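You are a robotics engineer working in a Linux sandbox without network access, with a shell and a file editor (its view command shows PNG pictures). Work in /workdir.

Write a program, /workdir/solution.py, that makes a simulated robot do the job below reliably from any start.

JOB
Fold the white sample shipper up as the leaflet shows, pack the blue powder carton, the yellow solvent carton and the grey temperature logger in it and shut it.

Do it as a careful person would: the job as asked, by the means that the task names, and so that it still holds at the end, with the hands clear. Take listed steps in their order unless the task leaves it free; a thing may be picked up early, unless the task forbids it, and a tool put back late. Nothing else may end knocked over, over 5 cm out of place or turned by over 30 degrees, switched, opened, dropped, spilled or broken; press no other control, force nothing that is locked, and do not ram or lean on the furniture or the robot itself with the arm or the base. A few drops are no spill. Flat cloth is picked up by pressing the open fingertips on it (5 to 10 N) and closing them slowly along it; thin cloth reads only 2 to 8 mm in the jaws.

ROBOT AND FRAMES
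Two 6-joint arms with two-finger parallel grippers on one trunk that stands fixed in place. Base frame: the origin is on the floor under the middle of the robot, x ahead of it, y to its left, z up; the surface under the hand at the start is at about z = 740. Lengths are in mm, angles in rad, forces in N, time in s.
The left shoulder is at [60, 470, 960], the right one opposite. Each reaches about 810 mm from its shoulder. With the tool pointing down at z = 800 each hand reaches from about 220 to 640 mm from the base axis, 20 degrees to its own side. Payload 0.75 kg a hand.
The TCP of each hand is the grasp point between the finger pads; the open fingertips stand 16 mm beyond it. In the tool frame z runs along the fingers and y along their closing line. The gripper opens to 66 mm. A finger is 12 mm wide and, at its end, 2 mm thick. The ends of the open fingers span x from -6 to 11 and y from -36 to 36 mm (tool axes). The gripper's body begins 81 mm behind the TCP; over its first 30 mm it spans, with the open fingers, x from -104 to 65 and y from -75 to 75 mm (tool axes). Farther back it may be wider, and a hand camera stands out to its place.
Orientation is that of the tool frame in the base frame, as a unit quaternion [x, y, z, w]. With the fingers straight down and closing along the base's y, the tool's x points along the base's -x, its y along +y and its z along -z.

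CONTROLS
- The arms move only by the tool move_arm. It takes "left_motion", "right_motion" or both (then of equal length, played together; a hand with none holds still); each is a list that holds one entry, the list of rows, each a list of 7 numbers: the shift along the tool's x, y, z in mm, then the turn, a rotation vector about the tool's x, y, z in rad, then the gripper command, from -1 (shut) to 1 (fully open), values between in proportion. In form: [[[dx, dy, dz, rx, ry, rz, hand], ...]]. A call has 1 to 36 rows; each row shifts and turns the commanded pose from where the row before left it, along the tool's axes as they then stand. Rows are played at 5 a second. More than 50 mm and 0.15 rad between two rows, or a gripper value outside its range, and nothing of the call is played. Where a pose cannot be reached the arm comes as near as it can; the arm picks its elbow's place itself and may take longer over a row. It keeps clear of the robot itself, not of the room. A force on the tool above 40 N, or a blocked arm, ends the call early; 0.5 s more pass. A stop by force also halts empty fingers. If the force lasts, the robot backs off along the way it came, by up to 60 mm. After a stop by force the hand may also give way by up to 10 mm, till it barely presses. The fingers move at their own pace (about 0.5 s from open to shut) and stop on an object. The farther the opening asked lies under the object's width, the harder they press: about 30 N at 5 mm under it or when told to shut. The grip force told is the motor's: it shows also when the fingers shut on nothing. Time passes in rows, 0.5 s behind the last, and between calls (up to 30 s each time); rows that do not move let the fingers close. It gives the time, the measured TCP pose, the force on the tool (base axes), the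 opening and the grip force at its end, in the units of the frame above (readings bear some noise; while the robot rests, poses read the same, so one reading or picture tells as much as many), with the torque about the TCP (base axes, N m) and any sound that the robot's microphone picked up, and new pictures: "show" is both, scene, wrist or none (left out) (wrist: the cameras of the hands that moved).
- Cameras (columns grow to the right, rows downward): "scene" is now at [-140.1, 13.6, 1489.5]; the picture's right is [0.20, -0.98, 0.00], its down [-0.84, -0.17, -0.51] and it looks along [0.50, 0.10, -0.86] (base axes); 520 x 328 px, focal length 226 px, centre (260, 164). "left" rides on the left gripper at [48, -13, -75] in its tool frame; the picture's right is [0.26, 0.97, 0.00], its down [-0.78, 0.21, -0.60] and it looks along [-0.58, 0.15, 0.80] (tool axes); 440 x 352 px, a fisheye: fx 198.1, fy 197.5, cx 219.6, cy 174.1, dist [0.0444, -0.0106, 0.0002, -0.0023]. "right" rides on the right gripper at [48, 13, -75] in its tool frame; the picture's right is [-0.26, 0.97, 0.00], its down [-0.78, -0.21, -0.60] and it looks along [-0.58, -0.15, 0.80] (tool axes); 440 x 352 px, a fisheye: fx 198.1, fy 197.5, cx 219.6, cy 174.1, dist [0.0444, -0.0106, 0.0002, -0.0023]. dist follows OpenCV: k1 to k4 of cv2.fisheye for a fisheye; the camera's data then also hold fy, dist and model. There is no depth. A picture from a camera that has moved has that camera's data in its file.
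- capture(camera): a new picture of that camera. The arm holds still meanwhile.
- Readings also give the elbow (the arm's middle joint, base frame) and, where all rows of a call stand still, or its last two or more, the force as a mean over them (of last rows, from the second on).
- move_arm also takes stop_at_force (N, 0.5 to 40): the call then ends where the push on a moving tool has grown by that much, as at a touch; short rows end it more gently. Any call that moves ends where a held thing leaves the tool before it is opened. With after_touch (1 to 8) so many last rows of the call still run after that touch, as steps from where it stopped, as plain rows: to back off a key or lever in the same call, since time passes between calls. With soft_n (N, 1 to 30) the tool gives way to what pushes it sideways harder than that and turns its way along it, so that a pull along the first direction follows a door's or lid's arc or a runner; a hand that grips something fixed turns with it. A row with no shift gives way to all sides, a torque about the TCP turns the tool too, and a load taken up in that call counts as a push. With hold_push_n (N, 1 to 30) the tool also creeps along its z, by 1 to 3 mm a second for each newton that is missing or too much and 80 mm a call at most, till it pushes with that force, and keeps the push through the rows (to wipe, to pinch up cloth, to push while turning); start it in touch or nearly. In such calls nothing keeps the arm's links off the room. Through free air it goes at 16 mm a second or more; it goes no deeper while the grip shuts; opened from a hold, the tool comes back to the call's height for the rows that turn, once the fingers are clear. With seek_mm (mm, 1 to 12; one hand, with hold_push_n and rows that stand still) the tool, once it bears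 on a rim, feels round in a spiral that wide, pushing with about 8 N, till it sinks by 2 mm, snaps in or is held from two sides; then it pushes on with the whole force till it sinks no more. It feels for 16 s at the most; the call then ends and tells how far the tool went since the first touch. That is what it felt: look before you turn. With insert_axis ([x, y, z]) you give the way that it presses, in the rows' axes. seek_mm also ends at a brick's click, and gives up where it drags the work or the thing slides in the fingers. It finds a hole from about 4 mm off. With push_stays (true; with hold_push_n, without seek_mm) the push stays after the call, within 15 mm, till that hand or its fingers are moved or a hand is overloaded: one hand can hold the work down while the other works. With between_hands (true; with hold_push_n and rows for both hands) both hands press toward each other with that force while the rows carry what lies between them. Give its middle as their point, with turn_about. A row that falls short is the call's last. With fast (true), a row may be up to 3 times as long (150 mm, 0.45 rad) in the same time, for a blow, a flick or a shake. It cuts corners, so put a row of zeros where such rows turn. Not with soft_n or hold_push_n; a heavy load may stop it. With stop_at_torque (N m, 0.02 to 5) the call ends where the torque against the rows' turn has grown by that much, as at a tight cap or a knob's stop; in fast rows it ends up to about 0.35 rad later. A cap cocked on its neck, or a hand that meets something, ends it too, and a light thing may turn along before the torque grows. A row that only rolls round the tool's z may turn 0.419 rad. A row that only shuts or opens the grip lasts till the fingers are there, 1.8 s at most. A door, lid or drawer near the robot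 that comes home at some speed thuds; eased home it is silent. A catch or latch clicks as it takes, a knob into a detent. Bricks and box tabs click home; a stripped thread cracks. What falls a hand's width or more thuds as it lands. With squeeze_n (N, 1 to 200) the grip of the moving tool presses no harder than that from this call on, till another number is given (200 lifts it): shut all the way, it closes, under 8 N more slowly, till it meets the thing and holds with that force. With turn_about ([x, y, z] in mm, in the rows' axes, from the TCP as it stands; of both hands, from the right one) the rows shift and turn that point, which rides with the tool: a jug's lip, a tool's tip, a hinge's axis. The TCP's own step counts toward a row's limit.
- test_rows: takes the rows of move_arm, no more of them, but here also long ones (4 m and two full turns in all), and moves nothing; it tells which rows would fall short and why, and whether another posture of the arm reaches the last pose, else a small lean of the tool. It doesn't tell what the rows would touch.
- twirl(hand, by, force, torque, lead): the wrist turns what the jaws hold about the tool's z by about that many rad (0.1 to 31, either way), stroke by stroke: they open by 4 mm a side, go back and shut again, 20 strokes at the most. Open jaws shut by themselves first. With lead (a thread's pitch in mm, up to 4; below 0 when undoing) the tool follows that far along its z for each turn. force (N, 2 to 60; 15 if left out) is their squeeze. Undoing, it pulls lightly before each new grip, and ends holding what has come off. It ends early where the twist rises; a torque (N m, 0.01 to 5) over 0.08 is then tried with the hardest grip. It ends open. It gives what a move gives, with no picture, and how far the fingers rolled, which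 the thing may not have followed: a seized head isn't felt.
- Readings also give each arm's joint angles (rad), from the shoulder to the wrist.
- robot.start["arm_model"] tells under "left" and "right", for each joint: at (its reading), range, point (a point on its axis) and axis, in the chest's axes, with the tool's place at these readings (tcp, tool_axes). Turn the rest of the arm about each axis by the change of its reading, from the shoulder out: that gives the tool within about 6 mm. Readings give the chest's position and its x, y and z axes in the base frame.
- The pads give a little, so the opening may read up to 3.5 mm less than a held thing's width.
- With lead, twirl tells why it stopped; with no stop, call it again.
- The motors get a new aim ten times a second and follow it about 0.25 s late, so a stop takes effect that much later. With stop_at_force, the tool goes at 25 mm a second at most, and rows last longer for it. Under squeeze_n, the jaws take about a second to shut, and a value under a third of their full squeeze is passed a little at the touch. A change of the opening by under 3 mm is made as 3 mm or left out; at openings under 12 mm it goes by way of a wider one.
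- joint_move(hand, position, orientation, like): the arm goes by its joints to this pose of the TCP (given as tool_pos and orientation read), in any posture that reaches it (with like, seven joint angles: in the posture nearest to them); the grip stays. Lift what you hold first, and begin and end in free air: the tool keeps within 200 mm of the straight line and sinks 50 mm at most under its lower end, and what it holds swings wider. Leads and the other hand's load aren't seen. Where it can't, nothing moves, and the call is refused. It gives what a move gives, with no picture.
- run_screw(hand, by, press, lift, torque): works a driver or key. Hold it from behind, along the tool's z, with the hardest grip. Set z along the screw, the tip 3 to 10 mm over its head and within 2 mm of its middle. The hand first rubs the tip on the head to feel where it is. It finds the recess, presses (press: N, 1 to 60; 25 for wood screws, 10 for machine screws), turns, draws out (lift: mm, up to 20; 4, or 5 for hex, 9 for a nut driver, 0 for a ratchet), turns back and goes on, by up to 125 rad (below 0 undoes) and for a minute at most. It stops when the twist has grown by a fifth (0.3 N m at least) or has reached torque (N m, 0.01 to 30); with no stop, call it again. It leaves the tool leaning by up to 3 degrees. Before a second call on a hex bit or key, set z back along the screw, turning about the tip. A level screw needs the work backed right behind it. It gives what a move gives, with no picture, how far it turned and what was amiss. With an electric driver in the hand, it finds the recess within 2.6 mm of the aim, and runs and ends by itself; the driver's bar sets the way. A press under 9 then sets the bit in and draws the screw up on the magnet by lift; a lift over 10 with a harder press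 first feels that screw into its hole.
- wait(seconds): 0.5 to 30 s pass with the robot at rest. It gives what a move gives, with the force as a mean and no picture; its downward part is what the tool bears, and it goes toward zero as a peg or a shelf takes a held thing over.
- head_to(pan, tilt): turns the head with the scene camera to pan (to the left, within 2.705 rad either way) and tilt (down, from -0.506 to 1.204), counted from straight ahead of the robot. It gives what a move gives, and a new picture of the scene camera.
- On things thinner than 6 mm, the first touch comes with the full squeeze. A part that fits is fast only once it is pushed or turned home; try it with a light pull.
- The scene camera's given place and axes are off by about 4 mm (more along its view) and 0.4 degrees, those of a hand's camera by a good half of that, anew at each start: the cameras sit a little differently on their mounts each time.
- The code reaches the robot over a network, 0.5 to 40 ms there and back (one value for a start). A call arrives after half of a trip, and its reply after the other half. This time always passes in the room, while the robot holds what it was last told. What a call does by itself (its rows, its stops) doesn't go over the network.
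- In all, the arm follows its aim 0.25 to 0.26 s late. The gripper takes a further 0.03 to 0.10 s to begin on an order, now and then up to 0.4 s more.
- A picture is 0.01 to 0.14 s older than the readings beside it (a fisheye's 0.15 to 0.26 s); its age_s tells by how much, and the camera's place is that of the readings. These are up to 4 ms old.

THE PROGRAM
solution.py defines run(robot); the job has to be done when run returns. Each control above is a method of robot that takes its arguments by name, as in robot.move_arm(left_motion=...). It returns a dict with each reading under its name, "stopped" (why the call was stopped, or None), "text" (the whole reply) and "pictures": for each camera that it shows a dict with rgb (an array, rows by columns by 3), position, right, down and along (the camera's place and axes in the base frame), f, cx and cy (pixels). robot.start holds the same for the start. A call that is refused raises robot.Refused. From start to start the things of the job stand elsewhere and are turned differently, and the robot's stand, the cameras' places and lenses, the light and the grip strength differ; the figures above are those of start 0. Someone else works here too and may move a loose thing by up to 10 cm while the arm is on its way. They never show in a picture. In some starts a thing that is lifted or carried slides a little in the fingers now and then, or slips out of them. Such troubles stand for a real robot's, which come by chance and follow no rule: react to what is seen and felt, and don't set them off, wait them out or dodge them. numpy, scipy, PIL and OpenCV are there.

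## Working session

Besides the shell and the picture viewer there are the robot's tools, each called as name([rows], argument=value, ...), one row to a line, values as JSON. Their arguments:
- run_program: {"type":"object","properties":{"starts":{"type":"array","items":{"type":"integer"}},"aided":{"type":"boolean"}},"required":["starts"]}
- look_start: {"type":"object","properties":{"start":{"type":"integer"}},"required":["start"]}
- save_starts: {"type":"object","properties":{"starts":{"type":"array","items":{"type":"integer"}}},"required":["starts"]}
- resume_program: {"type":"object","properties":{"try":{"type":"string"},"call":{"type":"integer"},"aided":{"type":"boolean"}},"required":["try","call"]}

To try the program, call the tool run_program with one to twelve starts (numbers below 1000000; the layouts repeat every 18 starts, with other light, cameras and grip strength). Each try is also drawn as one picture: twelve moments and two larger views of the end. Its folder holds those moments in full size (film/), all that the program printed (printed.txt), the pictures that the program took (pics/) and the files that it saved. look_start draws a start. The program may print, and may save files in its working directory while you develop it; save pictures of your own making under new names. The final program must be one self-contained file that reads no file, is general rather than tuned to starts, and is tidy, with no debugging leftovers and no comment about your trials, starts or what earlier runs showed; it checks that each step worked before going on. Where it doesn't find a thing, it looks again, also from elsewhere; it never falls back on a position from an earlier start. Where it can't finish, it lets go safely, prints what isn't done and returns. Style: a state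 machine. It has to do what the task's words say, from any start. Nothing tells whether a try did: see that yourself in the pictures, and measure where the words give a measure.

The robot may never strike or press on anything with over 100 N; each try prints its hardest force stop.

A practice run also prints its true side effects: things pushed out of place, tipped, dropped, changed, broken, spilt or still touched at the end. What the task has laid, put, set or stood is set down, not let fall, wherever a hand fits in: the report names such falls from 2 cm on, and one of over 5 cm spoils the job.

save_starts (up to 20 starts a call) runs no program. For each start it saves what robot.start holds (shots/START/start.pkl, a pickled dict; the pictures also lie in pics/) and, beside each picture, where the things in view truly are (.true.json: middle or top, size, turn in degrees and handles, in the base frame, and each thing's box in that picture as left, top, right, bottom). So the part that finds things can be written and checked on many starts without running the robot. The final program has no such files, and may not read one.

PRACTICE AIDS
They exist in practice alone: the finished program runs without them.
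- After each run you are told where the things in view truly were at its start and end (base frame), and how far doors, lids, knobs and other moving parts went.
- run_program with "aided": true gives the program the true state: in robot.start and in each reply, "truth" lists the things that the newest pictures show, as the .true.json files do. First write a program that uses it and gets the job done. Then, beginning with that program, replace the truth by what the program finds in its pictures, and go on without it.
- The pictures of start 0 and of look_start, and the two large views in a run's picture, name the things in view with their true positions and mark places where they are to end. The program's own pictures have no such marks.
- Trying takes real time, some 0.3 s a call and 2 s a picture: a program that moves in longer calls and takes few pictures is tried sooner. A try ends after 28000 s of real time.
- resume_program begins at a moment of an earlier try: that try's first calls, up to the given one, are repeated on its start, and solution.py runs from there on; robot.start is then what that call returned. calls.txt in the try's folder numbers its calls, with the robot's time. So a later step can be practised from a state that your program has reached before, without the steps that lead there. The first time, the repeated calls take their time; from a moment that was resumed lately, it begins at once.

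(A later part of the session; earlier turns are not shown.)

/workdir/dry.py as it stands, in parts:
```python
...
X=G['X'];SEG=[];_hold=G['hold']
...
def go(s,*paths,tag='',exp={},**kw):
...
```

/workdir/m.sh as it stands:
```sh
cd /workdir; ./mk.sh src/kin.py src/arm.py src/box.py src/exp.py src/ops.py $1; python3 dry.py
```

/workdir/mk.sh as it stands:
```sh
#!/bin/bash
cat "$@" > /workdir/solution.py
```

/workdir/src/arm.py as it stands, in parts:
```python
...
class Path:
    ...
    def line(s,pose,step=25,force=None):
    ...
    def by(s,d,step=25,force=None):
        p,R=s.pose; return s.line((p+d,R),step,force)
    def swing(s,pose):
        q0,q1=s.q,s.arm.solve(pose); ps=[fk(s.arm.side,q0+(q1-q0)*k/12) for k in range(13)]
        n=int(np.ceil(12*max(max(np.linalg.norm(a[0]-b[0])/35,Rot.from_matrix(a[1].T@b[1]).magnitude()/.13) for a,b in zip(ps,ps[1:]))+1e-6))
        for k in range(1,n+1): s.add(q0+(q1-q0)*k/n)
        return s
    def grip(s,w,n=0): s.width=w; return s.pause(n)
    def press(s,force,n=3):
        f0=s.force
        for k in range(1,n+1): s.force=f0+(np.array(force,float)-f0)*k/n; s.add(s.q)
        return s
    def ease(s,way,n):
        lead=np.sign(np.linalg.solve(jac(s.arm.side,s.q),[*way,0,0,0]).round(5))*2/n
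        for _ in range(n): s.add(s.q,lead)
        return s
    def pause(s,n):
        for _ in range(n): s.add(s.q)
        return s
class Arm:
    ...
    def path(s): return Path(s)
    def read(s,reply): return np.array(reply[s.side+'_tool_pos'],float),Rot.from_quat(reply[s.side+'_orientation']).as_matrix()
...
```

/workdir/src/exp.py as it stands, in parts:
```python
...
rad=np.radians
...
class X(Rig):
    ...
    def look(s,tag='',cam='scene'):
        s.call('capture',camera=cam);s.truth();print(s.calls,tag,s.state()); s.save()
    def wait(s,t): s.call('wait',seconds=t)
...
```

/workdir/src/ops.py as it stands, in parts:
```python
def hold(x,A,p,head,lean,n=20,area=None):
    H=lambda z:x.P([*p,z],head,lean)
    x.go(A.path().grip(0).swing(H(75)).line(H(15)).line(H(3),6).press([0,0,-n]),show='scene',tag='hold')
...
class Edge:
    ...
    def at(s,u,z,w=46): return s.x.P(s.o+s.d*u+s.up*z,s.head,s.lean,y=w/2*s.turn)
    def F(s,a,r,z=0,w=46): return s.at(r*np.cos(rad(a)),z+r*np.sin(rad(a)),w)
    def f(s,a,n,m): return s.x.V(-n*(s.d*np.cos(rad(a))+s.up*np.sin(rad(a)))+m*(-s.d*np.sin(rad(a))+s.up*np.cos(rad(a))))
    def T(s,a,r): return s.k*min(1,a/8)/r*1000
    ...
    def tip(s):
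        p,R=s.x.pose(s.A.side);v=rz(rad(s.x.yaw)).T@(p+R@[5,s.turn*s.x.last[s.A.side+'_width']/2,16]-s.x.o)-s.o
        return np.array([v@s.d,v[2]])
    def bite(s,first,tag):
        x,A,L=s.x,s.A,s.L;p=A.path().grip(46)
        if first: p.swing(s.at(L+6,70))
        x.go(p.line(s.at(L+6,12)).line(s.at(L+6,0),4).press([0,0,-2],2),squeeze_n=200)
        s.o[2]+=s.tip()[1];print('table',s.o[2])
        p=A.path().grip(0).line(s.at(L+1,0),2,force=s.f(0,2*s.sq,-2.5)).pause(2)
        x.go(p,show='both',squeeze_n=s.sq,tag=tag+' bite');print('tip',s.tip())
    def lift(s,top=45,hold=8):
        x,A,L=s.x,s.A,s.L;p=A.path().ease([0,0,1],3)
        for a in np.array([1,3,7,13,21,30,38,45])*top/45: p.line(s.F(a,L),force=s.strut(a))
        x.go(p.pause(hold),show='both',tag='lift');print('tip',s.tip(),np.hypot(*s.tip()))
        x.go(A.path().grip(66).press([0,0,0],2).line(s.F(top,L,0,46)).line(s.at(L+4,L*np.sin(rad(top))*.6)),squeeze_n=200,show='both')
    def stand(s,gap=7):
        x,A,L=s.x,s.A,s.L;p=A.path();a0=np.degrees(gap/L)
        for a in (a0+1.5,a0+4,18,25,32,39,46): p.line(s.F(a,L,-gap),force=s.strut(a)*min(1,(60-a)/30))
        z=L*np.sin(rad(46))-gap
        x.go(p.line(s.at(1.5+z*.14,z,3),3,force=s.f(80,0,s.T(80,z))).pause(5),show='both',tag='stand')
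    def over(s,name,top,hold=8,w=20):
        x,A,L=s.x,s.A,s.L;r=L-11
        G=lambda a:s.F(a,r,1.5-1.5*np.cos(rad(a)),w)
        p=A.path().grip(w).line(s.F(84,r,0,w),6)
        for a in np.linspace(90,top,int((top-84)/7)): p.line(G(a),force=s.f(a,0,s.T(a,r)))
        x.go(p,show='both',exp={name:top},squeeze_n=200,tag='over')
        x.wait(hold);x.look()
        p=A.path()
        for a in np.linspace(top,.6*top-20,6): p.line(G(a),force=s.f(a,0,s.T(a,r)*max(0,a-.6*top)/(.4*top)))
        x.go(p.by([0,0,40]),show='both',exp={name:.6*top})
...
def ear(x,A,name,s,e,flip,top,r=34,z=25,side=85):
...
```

resume_program(try="030_start2", call=60, aided=true)

```text
start 2: the program crashed; ended at 196 s after 8 calls; force stops 0; side effects: shipper is still touched; picture: runs/033_start2/film.png
truly, at the start (base frame, mm): white sample shipper middle [431.0, 125.0, 741.0], turned -23.0 degrees; blue powder carton middle [351.0, -355.0, 755.0], turned -36.0 degrees; white sample shipper inside top [432.0, 127.0, 743.0], turned -23.0 degrees; yellow solvent carton middle [403.0, -133.0, 755.0], turned 165.0 degrees; grey temperature logger middle [309.0, -78.0, 749.0], turned -129.0 degrees; white sample shipper left front ear middle [300.0, 91.0, 741.0], turned to -0.0 degrees (shut 90.0, open 0.0); white sample shipper left side middle [332.0, 167.0, 741.0], turned to 0.0 degrees (shut 90.0, open 0.0); white sample shipper front wall middle [400.0, 51.0, 741.0], turned to -0.0 degrees (shut 90.0, open 0.0); white sample shipper wall top middle [390.0, 28.0, 741.0], turned to -0.0 degrees (shut 90.0, open 0.0); white sample shipper inner wall middle [381.0, 5.0, 741.0], turned to 0.0 degrees (shut 90.0, open 0.0); white sample shipper left back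 ear middle [363.0, 241.0, 741.0], turned to 0.0 degrees (shut 90.0, open 0.0); white sample shipper back wall middle [463.0, 200.0, 741.0], turned to -0.0 degrees (shut 90.0, open 0.0); white sample shipper right front ear middle [499.0, 7.0, 741.0], turned to -0.0 degrees (shut 90.0, open 0.0); white sample shipper right side middle [531.0, 83.0, 741.0], turned to 0.0 degrees (shut 90.0, open 0.0); white sample shipper left lid wing middle [403.0, 310.0, 741.0], turned to 0.0 degrees (shut 90.0, open 0.0); white sample shipper lid middle [492.0, 269.0, 741.0], turned to -0.0 degrees (shut 90.0, open 0.0)
truly, at the end (base frame, mm): white sample shipper middle [414.0, -13.0, 741.0], turned -23.0 degrees; blue powder carton middle [351.0, -355.0, 755.0], turned -36.0 degrees; white sample shipper inside top [415.0, -11.0, 743.0], turned -23.0 degrees; yellow solvent carton middle [453.0, -346.0, 755.0], turned -180.0 degrees; grey temperature logger middle [450.0, -278.0, 749.0], turned -180.0 degrees; white sample shipper front wall middle [391.0, -67.0, 763.0], turned to 89.5 degrees (shut 90.0, open 0.0); white sample shipper inner wall middle [394.0, -61.0, 765.0], turned to 103.2 degrees (shut 90.0, open 0.0); white sample shipper wall top middle [392.0, -64.0, 785.0], turned to 75.6 degrees (shut 90.0, open 0.0); white sample shipper right front ear middle [448.0, -87.0, 764.0], turned to 89.5 degrees (shut 90.0, open 0.0); white sample shipper back wall middle [446.0, 62.0, 742.0], turned to 0.8 degrees (shut 90.0, open 0.0); white sample shipper left back ear middle [365.0, 95.0, 763.0], turned to -0.8 degrees (shut 90.0, open 0.0); white sample shipper left side middle [334.0, 21.0, 763.0], turned to 88.4 degrees (shut 90.0, open 0.0); white sample shipper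 right side middle [495.0, -46.0, 763.0], turned to 88.4 degrees (shut 90.0, open 0.0); white sample shipper lid middle [475.0, 131.0, 742.0], turned to -0.4 degrees (shut 90.0, open 0.0); white sample shipper left lid wing middle [386.0, 172.0, 742.0], turned to 0.2 degrees (shut 90.0, open 0.0); white sample shipper right back ear middle [526.0, 27.0, 763.0], turned to -1.0 degrees (shut 90.0, open 0.0)
truly, parts that move: white sample shipper left front ear turns from 90 (shut) to 0 (open) degrees: -0 at the start, -0 to -0 on the way, -0 at the end; white sample shipper left side turns from 90 (shut) to 0 (open) degrees: 0 at the start, 0 to 89.3 on the way, 88.4 at the end; white sample shipper front wall turns from 90 (shut) to 0 (open) degrees: -0 at the start, -0 to 90 on the way, 89.5 at the end; white sample shipper wall top turns from 90 (shut) to 0 (open) degrees: -0 at the start, -0 to 89.2 on the way, 75.6 at the end; white sample shipper inner wall turns from 90 (shut) to 0 (open) degrees: 0 at the start, 0 to 110.5 on the way, 103.2 at the end; white sample shipper left back ear turns from 90 (shut) to 0 (open) degrees: 0 at the start, -0.8 to 0 on the way, -0.8 at the end; white sample shipper back wall turns from 90 (shut) to 0 (open) degrees: -0 at the start, -0 to 1 on the way, 0.8 at the end; white sample shipper right front ear turns from 90 (shut) to 0 (open) degrees: -0 at the start, -0 to 93 on the way, 89.5 at the end
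89 RBE=-1
63 click  r err[ 2.9 -0.2 -1.2] F[ 6. 18. -1.] w8.1 | [414. -12.] -23.0  LFE=86 LS=88 FW=90 WT=70 IW=110 LBE=-1 BW=1 RFE=90 RS=88 RBE=-1
33.1
64 light  r err[ 2.8 -0.2 -1.7] F[ 3. 10.  4.] w8.9 | [414. -13.] -23.0  LFE=86 LS=88 FW=90 WT=70 IW=110 LBE=-1 BW=1 RFE=90 RS=88 RBE=-1
9.0
65 8  r err[ 0.4 -2.2 -0. ] F[ -5. -14.   8.] w8.9 | [414. -13.] -23.0  LFE=86 LS=88 FW=90 WT=71 IW=110 LBE=-1 BW=1 RFE=90 RS=88 RBE=-1
66 16  r err[ 0.6 -2.2  0.8] F[-3. -9. 14.] w8.9 | [414. -13.] -23.0  LFE=86 LS=88 FW=90 WT=74 IW=106 LBE=-1 BW=1 RFE=90 RS=88 RBE=-1
67 24  r err[ 0.7 -2.  -0.4] F[-1. -0. 22.] w8.9 | [414. -13.] -23.0  LFE=86 LS=88 FW=90 WT=76 IW=104 LBE=-1 BW=1 RFE=90 RS=88 RBE=-1
Traceback (most recent call last):
  File "solution.py", line 292, in run
    seat(x,R,1,10)
    ~~~~^^^^^^^^^^
  File "solution.py", line 289, in seat
    x.go(A.path().grip(30,3).press([0,0,0],2).by([0,0,60]),show='both',squeeze_n=200)
    ~~~~^^^^^^^^^^^^^^^^^^^^^^^^^^^^^^^^^^^^^^^^^^^^^^^^^^^^^^^^^^^^^^^^^^^^^^^^^^^^^
  File "solution.py", line 173, in go
    r=s.play(*paths,**kw)
  File "solution.py", line 118, in play
    if r['stopped'] or 'out of reach' in r['text']: raise Stopped(r['text'])
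                                                    ^^^^^^^^^^^^^^^^^^^^^^^^
<run_path>.Stopped: time_s: 196.4
left_tool_pos: [392.2, 44.3, 759.0]
left_orientation: [0.83, 0.491, -0.157, 0.215]
left_contact_force: [-1.6, 4.5, 23.0]
left_wrist_torque: [0.09, -0.08, 0.03]
left_width: 0.0
left_finger_force: 22.4
left_joint angles: [0.759, 0.766, 0.0, 1.553, 0.773, 0.614, -1.911]
left_elbow: [242.2, 297.1, 1134.9]
right_tool_pos: [395.8, -63.7, 757.8]
right_orientation: [0.982, -0.191, 0.006, -0.007]
right_contact_force: [-2.1, -2.1, 0.6]
right_wrist_torque: [-0.06, 0.07, 0.01]
right_width: 30.0
right_finger_force: 0.0
right_joint angles: [0.881, 0.859, 0.0, 1.25, -0.005, 1.016, -1.873]
right_elbow: [229.0, -265.0, 1111.0]
right hand out of reach, approached as far as the arm can: row 1 (row 1: the arm can't take that pose from this posture; short by 0.0 mm and 0.07 rad)
right joints allow a turn about the tool's z of: [4.887, -1.047]
chest position: [-0.2, -0.0, 959.9]
chest axes: [[1.0, 0.0, 0.0004], [0.0, 1.0, 0.0], [-0.0004, 0.0, 1.0]]
head pan, tilt: [0.0, 0.949]
```

```bash
cd /workdir
cat > e12.py <<'E'
def run(robot):
    x=X(robot,'033_start2/s67.pkl');L,R=x.L,x.R;A=R
    x.go(A.path().by([0,0,1],force=[0,0,-5]).pause(1),show='both')
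    x.go(A.path().grip(30,3).press([0,0,0],2).by([0,0,60]),show='both',squeeze_n=200)
    x.go(L.path().press([0,0,0],2).by([0,0,60]).swing(x.P((0,130,100),90,(0,20))),show='both')
    G=lambda z:x.P([0,-55.6,z],0)
    x.go(A.path().grip(0).line(G(55)).line(G(47),3),show='both')
    for n in (6,12,20):
        x.go(A.path().line(G(47-n/8),force=[0,0,-n]).pause(3),show='both',tag=n)
    x.go(A.path().press([0,0,0],2).by([0,0,50]),show='both')
    x.wait(10);x.look()
E
./m.sh e12.py | cut -c1-120 
```

```text
68  ['r'] 2 hands (31.4, 'd405', 'rail') low 91 xmin 293 q3 1.24 q5 1.05 dq 0.00 q6 [-1.9] [('l', 11.1, 'f-1', 'LBE'), (
69  ['r'] 8 hands (30.8, 'd405', 'f-1') low 91 xmin 293 q3 1.21 q5 1.05 dq 0.04 q6 [-1.9] [('l', 11.1, 'f-1', 'LBE')]
70  ['l'] 9 hands (30.8, 'd405', 'f-1') low 43 xmin 319 q3 1.19 q5 0.63 dq 0.11 q6 [-1.5] []
71  ['r'] 4 hands (81.3, 'd405', 'rail') low 133 xmin 283 q3 1.24 q5 1.12 dq 0.03 q6 [-1.8] [('r', -0.3, 'f-1', 'WT')]
72 6 ['r'] 4 hands (89.5, 'd405', 'rail') low 132 xmin 283 q3 1.24 q5 1.12 dq 0.00 q6 [-1.8] [('r', -1.0, 'f-1', 'WT')]
73 12 ['r'] 4 hands (90.2, 'd405', 'rail') low 132 xmin 283 q3 1.24 q5 1.12 dq 0.00 q6 [-1.8] [('r', -1.7, 'f-1', 'WT')]
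74 20 ['r'] 4 hands (91.2, 'd405', 'rail') low 130 xmin 283 q3 1.25 q5 1.12 dq 0.00 q6 [-1.8] [('r', -2.7, 'f-1', 'WT')]
75  ['r'] 4 hands (46.8, 'd405', 'rail') low 130 xmin 283 q3 1.20 q5 1.12 dq 0.06 q6 [-1.8] []
```

resume_program(try="033_start2", call=67, aided=true)

```text
start 2: the program ran to its end; ended at 218 s after 10 calls; force stops 0; side effects: none; picture: runs/034_start2/film.png
truly, at the start (base frame, mm): white sample shipper middle [431.0, 125.0, 741.0], turned -23.0 degrees; blue powder carton middle [351.0, -355.0, 755.0], turned -36.0 degrees; white sample shipper inside top [432.0, 127.0, 743.0], turned -23.0 degrees; yellow solvent carton middle [403.0, -133.0, 755.0], turned 165.0 degrees; grey temperature logger middle [309.0, -78.0, 749.0], turned -129.0 degrees; white sample shipper left front ear middle [300.0, 91.0, 741.0], turned to -0.0 degrees (shut 90.0, open 0.0); white sample shipper left side middle [332.0, 167.0, 741.0], turned to 0.0 degrees (shut 90.0, open 0.0); white sample shipper front wall middle [400.0, 51.0, 741.0], turned to -0.0 degrees (shut 90.0, open 0.0); white sample shipper wall top middle [390.0, 28.0, 741.0], turned to -0.0 degrees (shut 90.0, open 0.0); white sample shipper inner wall middle [381.0, 5.0, 741.0], turned to 0.0 degrees (shut 90.0, open 0.0); white sample shipper left back ear middle [363.0, 241.0, 741.0], turned to 0.0 degrees (shut 90.0, open 0.0); white sample shipper back wall middle [463.0, 200.0, 741.0], turned to -0.0 degrees (shut 90.0, open 0.0); white sample shipper right front ear middle [499.0, 7.0, 741.0], turned to -0.0 degrees (shut 90.0, open 0.0); white sample shipper right side middle [531.0, 83.0, 741.0], turned to 0.0 degrees (shut 90.0, open 0.0);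 white sample shipper left lid wing middle [403.0, 310.0, 741.0], turned to 0.0 degrees (shut 90.0, open 0.0); white sample shipper lid middle [492.0, 269.0, 741.0], turned to -0.0 degrees (shut 90.0, open 0.0)
truly, at the end (base frame, mm): white sample shipper middle [411.0, -16.0, 742.0], turned -23.0 degrees; blue powder carton middle [351.0, -355.0, 755.0], turned -36.0 degrees; white sample shipper inside top [412.0, -14.0, 743.0], turned -23.0 degrees; yellow solvent carton middle [453.0, -346.0, 755.0], turned -180.0 degrees; grey temperature logger middle [450.0, -278.0, 749.0], turned -180.0 degrees; white sample shipper wall top middle [389.0, -68.0, 785.0], turned to 85.5 degrees (shut 90.0, open 0.0); white sample shipper inner wall middle [391.0, -64.0, 764.0], turned to 93.5 degrees (shut 90.0, open 0.0); white sample shipper front wall middle [388.0, -71.0, 763.0], turned to 89.3 degrees (shut 90.0, open 0.0); white sample shipper lid middle [472.0, 128.0, 742.0], turned to -0.0 degrees (shut 90.0, open 0.0); white sample shipper back wall middle [443.0, 58.0, 742.0], turned to 0.0 degrees (shut 90.0, open 0.0); white sample shipper left side middle [331.0, 18.0, 763.0], turned to 88.8 degrees (shut 90.0, open 0.0); white sample shipper right back ear middle [523.0, 24.0, 763.0], turned to -1.0 degrees (shut 90.0, open 0.0); white sample shipper right side middle [491.0, -50.0, 763.0], turned to 88.8 degrees (shut 90.0, open 0.0); white sample shipper left back ear middle [362.0, 92.0, 763.0], turned to -0.8 degrees (shut 90.0, open 0.0); white sample shipper lid flap middle [500.0, 193.0, 742.0], turned to 0.0 degrees (shut 90.0, open 0.0); white sample shipper right lid wing middle [563.0, 92.0, 742.0], turned to 0.2 degrees (shut 90.0, open 0.0)
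truly, parts that move: white sample shipper left front ear turns from 90 (shut) to 0 (open) degrees: -0 at the start, -0 to -0 on the way, -0 at the end; white sample shipper left side turns from 90 (shut) to 0 (open) degrees: 0 at the start, 0 to 89.3 on the way, 88.8 at the end; white sample shipper front wall turns from 90 (shut) to 0 (open) degrees: -0 at the start, -0 to 90 on the way, 89.3 at the end; white sample shipper wall top turns from 90 (shut) to 0 (open) degrees: -0 at the start, -0 to 89.2 on the way, 85.5 at the end; white sample shipper inner wall turns from 90 (shut) to 0 (open) degrees: 0 at the start, 0 to 110.5 on the way, 93.5 at the end; white sample shipper left back ear turns from 90 (shut) to 0 (open) degrees: 0 at the start, -0.8 to 0 on the way, -0.8 at the end; white sample shipper back wall turns from 90 (shut) to 0 (open) degrees: -0 at the start, -0.1 to 1 on the way, 0 at the end; white sample shipper right front ear turns from 90 (shut) to 0 (open) degrees: -0 at the start, -0 to 93 on the way, 89.5 at the end
68   r err[ 0.5 -2.5 -0.4] F[ -4. -17.   0.] w8.9 | [414. -13.] -23.0  LFE=86 LS=88 FW=90 WT=76 IW=104 LBE=-1 BW=1 RFE=90 RS=88 RBE=-1
69   r err[1.2 0.8 0.5] F[-1. -3. -6.] w30.0 | [414. -13.] -23.0  LFE=86 LS=88 FW=90 WT=75 IW=103 LBE=-1 BW=1 RFE=90 RS=88 RBE=-1
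70   l err[ 2.5 -0.3 -1. ] F[-15.   3.  -0.] w0.0 | [413. -13.] -23.0  LFE=86 LS=88 FW=90 WT=75 IW=103 LBE=-1 RFE=90 RS=88 RBE=-1
71   r err[0.5 1.4 0.7] F[2. 5. 3.] w0.0 | [413. -13.] -23.0  LFE=86 LS=88 FW=90 WT=75 IW=103 LBE=-1 RFE=90 RS=88 RBE=-1
72 6  r err[0.7 1.3 0.1] F[ 4. 14. 12.] w0.0 heard: click, click | [413. -14.] -23.0  LFE=86 LS=89 FW=89 WT=81 IW=98 LBE=-1 RFE=90 RS=89 RBE=-1
73 12  r err[0.3 1.9 0.8] F[ 4. 14. 13.] w0.0 | [413. -14.] -23.0  LFE=86 LS=89 FW=89 WT=81 IW=98 LBE=-1 RFE=90 RS=89 RBE=-1
74 20  r err[0.2 1.  1.1] F[ 4. 15. 22.] w0.0 | [413. -14.] -23.0 (743.0, 1) LFE=86 LS=89 FW=89 WT=85 IW=94 LBE=-1 RFE=90 RS=89 RBE=-1
75   r err[0.7 2.2 1.8] F[-2. -3. -7.] w0.0 | [411. -16.] -23.0  LFE=86 LS=89 FW=89 WT=86 IW=94 LBE=-1 RFE=90 RS=89 RBE=-1
77  | [411. -16.] -23.0  LFE=86 LS=89 FW=89 WT=86 IW=94 LBE=-1 RFE=90 RS=89 RBE=-1
```

```bash
cd /workdir
cat >> src/ops.py <<'E'
def grab_wall(x,A,head=0,px=0,lean=(0,0)):
    G=lambda z:x.P([px,-55.6,z],head,lean)
    x.go(A.path().grip(34).swing(G(80)).line(G(20),12).grip(0,4),squeeze_n=200,show='both',tag='grab')
    return lambda:G(20)
def shift(x,A,G,o,yaw):
    x.o=np.array([*o,740.]);x.yaw=yaw
    x.go(A.path().line(G(),10),show='both',tag='shift')
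def wing(x,A,name,o,d,L,k,turn,side,top,**kw):
    E=Edge(x,A,o,d,L,k,turn,side,**kw)
    E.bite(True,name);E.lift();E.bite(False,name);E.stand();E.over(name,top)
E
python3 - <<'E'
s=open('/workdir/src/ops.py').read()
i=s.index("    def stand");j=s.index("    def over")
s=s[:i]+'''    def stand(s,gap=6):
        x,A,L=s.x,s.A,s.L;w=x.last[A.side+'_width']-1 if x.last[A.side+'_width']<60 else 44;u=min(s.tip()[0],L+2)
        a0=np.degrees(gap/L);p=A.path().grip(w).line(s.at(u,0,w),force=s.f(0,4,-1)).ease([0,0,1],2)
        for a in (a0+2,a0+6,22,30,38,46,54,62,70,78): p.line(s.F(a,u-1,-gap,w),force=s.f(a,4*max(0,1-a/50),s.T(a,L)))
        x.go(p,show='both',tag='stand',squeeze_n=200)
'''+s[j:]
s=s.replace("G=lambda a:s.F(a,r,1.5-1.5*np.cos(rad(a)),w)","G=lambda a:s.F(a,r,1.5-1.5*np.cos(rad(a)),w)").replace("r=L-11","r=L-10")
open('/workdir/src/ops.py','w').write(s)
E
cat > e13.py <<'E'
def run(robot):
    x=X(robot,'034_start2/s77.pkl');L,R=x.L,x.R;x.ang.update(LFE=90)
    x.go(L.path().swing(x.P((0,230,100),90,(0,10))))
    G=grab_wall(x,R,180,0,(0,0));shift(x,R,G,(400,50),0)
    ear(x,L,'LBE',-1,1,1,152,r=30,side=89)
    ear(x,L,'RBE',1,1,-1,152,r=30,side=89)
    x.go(L.path().swing(x.P((0,230,100),90,(0,10))))
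    shift(x,R,G,(400,-80),0)
    x.go(R.path().grip(34,2).by([0,0,60]))
    hold(x,R,(20,135),-90,(0,-25),25,area=(-40,50,115,190))
    wing(x,L,'LW',(-81.9,168),(-1,0),35.6,.1,1,-5,168)
    hold(x,R,(-20,135),-90,(0,-25),25,area=(-40,40,115,190))
    wing(x,L,'RW',(81.9,168),(1,0),35.6,.1,-1,10,168)
    hold(x,R,(0,150),-90,(0,-25),25,area=(-40,40,140,190))
    wing(x,L,'FL',(0,210.2),(0,1),34.7,.15,1,0,172)
E
./m.sh e13.py | cut -c1-150 
```

```text
78  ['l'] 3 hands (72.4, 'd405', 'rail') low 165 xmin 411 q3 1.21 q5 1.19 dq 0.06 q6 [-1.5] []
79 grab ['r'] 34 hands (999,) low 106 xmin 286 q3 1.21 q5 1.06 dq 0.12 q6 [1.3] [('r', -5.6, 'f-1', 'FW')]
80 shift ['r'] 7 hands (999,) low 106 xmin 327 q3 0.80 q5 1.09 dq 0.09 q6 [0.9] [('r', -5.6, 'f-1', 'FW')]
81 LBE ['l'] 15 hands (9.8, 'd405', 'eye') low 112 xmin 235 q3 1.33 q5 0.80 dq 0.13 q6 [-0.6] [('l', -2.1, 'f-1', 'LBE'), ('r', -5.6, 'f-1', 'FW')]Traceback (most recent call last):
  File "/workdir/dry.py", line 34, in <module>
    G['run'](Fake("X(robot,'" in src))
    ~~~~~~~~^^^^^^^^^^^^^^^^^^^^^^^^^^
  File "<string>", line 304, in run
  File "<string>", line 252, in ear
  File "<string>", line 51, in line
  File "<string>", line 79, in solve
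Unreachable: left [329.   86.9 782.7] [ 1.   0.6  1.6 -0.   0.9 -3. ]
```

```bash
cd /workdir && ls && cat m.sh && wc -l src/*.py *.py
```

```text
calfit.py
clear.py
dry.py
e1.py
e10.py
e11.py
e12.py
e13.py
e1b.py
e2.py
e3.py
e4.py
e5.py
e6.py
e7.py
e8.py
e9.py
fast.py
flatfit.py
fric.py
fric2.py
fric3.py
m.sh
mk.sh
mont.py
pics
refine.py
runs
shots
solution.py
src
start0
tmp
vis.py
cd /workdir; ./mk.sh src/kin.py src/arm.py src/box.py src/exp.py src/ops.py $1; python3 dry.py
   88 src/arm.py
   26 src/box.py
   50 src/exp.py
   31 src/kin.py
  104 src/ops.py
   28 calfit.py
   25 clear.py
   48 dry.py
   23 e1.py
    6 e10.py
    3 e11.py
   11 e12.py
   15 e13.py
    4 e1b.py
   14 e2.py
    7 e3.py
   36 e4.py
   14 e5.py
   19 e6.py
    7 e7.py
   11 e8.py
   17 e9.py
   30 fast.py
   72 flatfit.py
   27 fric.py
   24 fric2.py
   19 fric3.py
    9 mont.py
   42 refine.py
  314 solution.py
   25 vis.py
 1149 total
```

```bash
cd /workdir && cat src/kin.py src/arm.py src/box.py
```

```text
import numpy as np
from scipy.spatial.transform import Rotation as Rot
SIGN={'left':-1.0,'right':1.0}
LO=np.array([-3.054,-1.815,0.035,-3.054,-1.832,-3.054]); HI=np.array([3.054,1.221,3.106,3.054,2.199,3.054])
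def rx(a):
    c,s=np.cos(a),np.sin(a); return np.array([[1,0,0],[0,c,-s],[0,s,c]])
def ry(a):
    c,s=np.cos(a),np.sin(a); return np.array([[c,0,s],[0,1,0],[-s,0,c]])
def rz(a):
    c,s=np.cos(a),np.sin(a); return np.array([[c,-s,0],[s,c,0],[0,0,1]])
def chain(h,q):
    s=SIGN[h]; o=np.array([60,-470*s,960.])
    R1=rz(s*q[0]); R2=R1@ry(q[1]); e=o+R2@[60,0,300]
    R3=R2@ry(q[2]); w=e+R3[:,2]*300
    R4=R3@rz(s*q[3]); R5=R4@ry(q[4]); R6=R5@rz(s*q[5])
    p=w+R6[:,2]*199.7
    axes=np.array([[0,0,s],R1[:,1],R1[:,1],s*R3[:,2],R4[:,1],s*R5[:,2]])
    return p,R6,axes,np.array([o,o,e,w,w,w])
def fk(h,q): return chain(h,q)[:2]
def jac(h,q):
    p,R,a,o=chain(h,q); return np.vstack([np.cross(a,p-o).T,a.T])
def ik(h,p,R):
    s=SIGN[h]; w=p-R[:,2]*199.7-[60,-470*s,960.]
    a1=np.arctan2(w[1],w[0]); r=np.hypot(w[0],w[1]); d=np.hypot(r,w[2]); L=np.hypot(60,300); off=np.arctan2(60,300)
    c=(d*d-L*L-9e4)/(600*L)
    if abs(c)>1: return None
    b=np.arccos(c)
    q2=np.arctan2(r,w[2])-np.arctan2(300*np.sin(b),L+300*c)-off; q3=b+off
    M=(rz(a1)@ry(q2+q3)).T@R
    return np.array([s*a1,q2,q3,s*np.arctan2(M[1,2],M[0,2]),np.arccos(np.clip(M[2,2],-1,1)),s*np.arctan2(M[2,1],-M[2,0])])
def joints(r,h): return np.delete(np.array(r[h+'_joint angles'],float),2)
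STIFF=np.array([146,250,230,60,100,10.4])
SAG=np.radians([0,.19,.12,1.0,.4,0]); DRY=np.radians([.13,.38,.36,.1,.2,.1]); GEAR=np.radians([0,.105,0,0,0,0])
TIP=np.array([5,0,16.])
def weight(h,q):
    p,R,a,o=chain(h,q); pts=[(1,(o[1]+o[2])/2,.8),(2,(o[2]+o[3])/2,.7),(5,o[3]+R[:,2]*70,.9)]
    return np.array([sum(m*np.cross(c-o[j],[0,0,-9.81])@a[j] for k,c,m in pts if k>=j) for j in range(6)])/1000
class Unreachable(Exception): pass
class Path:
    def __init__(s,arm):
        s.arm=arm; s.q=arm.q; s.width=arm.width; s.force=arm.force; s.steps=[]
    @property
    def pose(s): return fk(s.arm.side,s.q)
    def add(s,q,lead=0): s.q=q; s.steps.append((q,s.width,s.force,lead)); return s
    def line(s,pose,step=25,force=None):
        p0,R0=s.pose; p,R=pose; rv=Rot.from_matrix(R0.T@R).as_rotvec(); f0=s.force
        f1=f0 if force is None else np.array(force,float)
        n=int(max(1,np.ceil(np.linalg.norm(p-p0)/step),np.ceil(np.linalg.norm(rv)/min(.11,step/100))))
        for k in np.arange(1,n+1)/n:
            s.force=f0+(f1-f0)*k
            q=s.arm.solve((p0+(p-p0)*k,R0@Rot.from_rotvec(rv*k).as_matrix()))
            if abs(q-s.q).max()>1: raise Unreachable('wrist flip')
            s.add(q)
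        return s
    def by(s,d,step=25,force=None):
        p,R=s.pose; return s.line((p+d,R),step,force)
    def swing(s,pose):
        q0,q1=s.q,s.arm.solve(pose); ps=[fk(s.arm.side,q0+(q1-q0)*k/12) for k in range(13)]
        n=int(np.ceil(12*max(max(np.linalg.norm(a[0]-b[0])/35,Rot.from_matrix(a[1].T@b[1]).magnitude()/.13) for a,b in zip(ps,ps[1:]))+1e-6))
        for k in range(1,n+1): s.add(q0+(q1-q0)*k/n)
        return s
    def grip(s,w,n=0): s.width=w; return s.pause(n)
    def press(s,force,n=3):
        f0=s.force
        for k in range(1,n+1): s.force=f0+(np.array(force,float)-f0)*k/n; s.add(s.q)
        return s
    def ease(s,way,n):
        lead=np.sign(np.linalg.solve(jac(s.arm.side,s.q),[*way,0,0,0]).round(5))*2/n
        for _ in range(n): s.add(s.q,lead)
        return s
    def pause(s,n):
        for _ in range(n): s.add(s.q)
        return s
class Arm:
    def __init__(s,side):
        s.side=side; s.offset=np.zeros(6); s.width=66.; s.force=np.zeros(3); s.slip=np.zeros(6); s.trim=np.zeros(6); s.q=None; s.cmd=None
    def solve(s,pose):
        q=ik(s.side,*pose)
        if q is None or (q-s.offset<LO+.03).any() or (q-s.offset>HI-.03).any(): raise Unreachable(f'{s.side} {pose[0]} {q}')
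        return q
    def path(s): return Path(s)
    def read(s,reply): return np.array(reply[s.side+'_tool_pos'],float),Rot.from_quat(reply[s.side+'_orientation']).as_matrix()
    def joints(s,reply): return ik(s.side,*s.read(reply))+s.offset
    def aim(s,q,force,lead):
        s.slip=np.clip(s.slip+lead+(q-s.q)/np.radians(.1),-1,1); s.q=q; s.force=force
        p,R,a,o=chain(s.side,q); push=np.cross(a,p+R@TIP-o)@force/1000; g=weight(s.side,q)
        return fk(s.side,q-s.offset+s.trim-SAG*g+push/STIFF+s.slip*(DRY+GEAR*abs(g-push)))
    def row(s,target,width):
        (p0,R0),(p,R)=s.cmd,target; s.cmd=target; s.width=width
        return [float(v) for v in (*(R0.T@(p-p0)),*Rot.from_matrix(R0.T@R).as_rotvec(),width/33-1)]
class Stopped(Exception): pass
class Rig:
    def __init__(s,robot):
        s.robot=robot; s.last=robot.start; s.arms={h:Arm(h) for h in SIGN}; s.calls=0
    def call(s,name,**kw):
        s.calls+=1; r=getattr(s.robot,name)(**kw); s.last={**s.last,**r}; return r
    def sync(s,h,pose):
        a=s.arms[h]; s.call('joint_move',hand=h,position=[float(v) for v in pose[0]],orientation=[float(v) for v in Rot.from_matrix(pose[1]).as_quat()])
        a.cmd=pose; a.q=a.joints(s.last); a.force=np.zeros(3); a.slip=np.zeros(6)
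    def pose(s,h): return fk(h,s.arms[h].joints(s.last))
    def play(s,*paths,show=None,**kw):
        n=max(len(p.steps) for p in paths); aims=[]
        for p in paths:
            p.pause(n-len(p.steps)); aims.append([(p.arm.aim(q,f,l),w) for q,w,f,l in p.steps])
        rows=[[] for _ in paths]
        for k in range(n):
            starts=[p.arm.cmd for p in paths]
            moves=[(a[k][0][0]-c[0],Rot.from_matrix(c[1].T@a[k][0][1]).as_rotvec()) for a,c in zip(aims,starts)]
            m=int(max(max(np.linalg.norm(d)/49,np.linalg.norm(r)/.148) for d,r in moves))+1
            for i in range(1,m+1):
                for p,a,c,(d,r),out in zip(paths,aims,starts,moves,rows):
                    out.append(p.arm.row((c[0]+d*i/m,c[1]@Rot.from_rotvec(r*i/m).as_matrix()),a[k][1]))
        n=len(rows[0])
        for i in range(0,n,36):
            args=dict(kw,**{p.arm.side+'_motion':[r[i:i+36]] for p,r in zip(paths,rows)})
            if show and i+36>=n: args['show']=show
            r=s.call('move_arm',**args)
            if r['stopped'] or 'out of reach' in r['text']: raise Stopped(r['text'])
        return r
CARD=2.9
def mirrored(half): return half+[(-x,y) for x,y in half[::-1]]
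def flipped(poly): return [(-x,y) for x,y in poly[::-1]]
SIDE=[(86.5,-55.7),(130,-55.7),(130,55.7),(86.5,55.7)]
FRONT_EAR=[(90,-111),(118.5,-111),(128.1,-91.7),(128.1,-55.6),(90,-55.6)]
BACK_EAR=[(90,55.8),(128.1,55.8),(128.1,85.4),(118.2,105.6),(90,105.6)]
WING=[(81.9,108.2),(91.4,110.7),(98.1,116.1),(106.6,126.7),(117.5,146.5),(117.5,189.7),(81.9,203.2)]
# name: parent, a point of the crease, the way the panel points when flat, outline
PANELS={'base':(None,(0,0),(0,0),mirrored([(86.5,-59),(86.5,59)])),
'LS':('base',(-86.5,0),(-1,0),flipped(SIDE)),'RS':('base',(86.5,0),(1,0),SIDE),
'LFE':('LS',(0,-55.6),(0,-1),flipped(FRONT_EAR)),'RFE':('RS',(0,-55.6),(0,-1),FRONT_EAR),
'LBE':('LS',(0,55.8),(0,1),flipped(BACK_EAR)),'RBE':('RS',(0,55.8),(0,1),BACK_EAR),
'FW':('base',(0,-59),(0,-1),mirrored([(88.3,-102),(88.3,-59)])),
'WT':('FW',(0,-102),(0,-1),mirrored([(84.5,-108.8),(84.5,-102)])),
'IW':('WT',(0,-108.8),(0,-1),mirrored([(81.4,-149.9),(84.2,-108.8)])),
'BW':('base',(0,59),(0,1),mirrored([(87,59),(87,102.2)])),
'LID':('BW',(0,102.2),(0,1),mirrored([(83,102.2),(83,210.2)])),
'LW':('LID',(-81.9,0),(-1,0),flipped(WING)),'RW':('LID',(81.9,0),(1,0),WING),
'FL':('LID',(0,210.2),(0,1),mirrored([(77.7,210.2),(65.9,244.9)]))}
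def frames(ang):
    out={}
    for n,(par,o,d,_) in PANELS.items():
        if par is None: out[n]=(np.zeros(3),np.eye(3)); continue
        p,R=out[par]; o=np.array([*o,CARD/2]); Q=Rot.from_rotvec(np.radians(ang.get(n,0))*np.array([d[1],-d[0],0])).as_matrix()
        out[n]=(p+R@(o-Q@o),R@Q)
    return out
```

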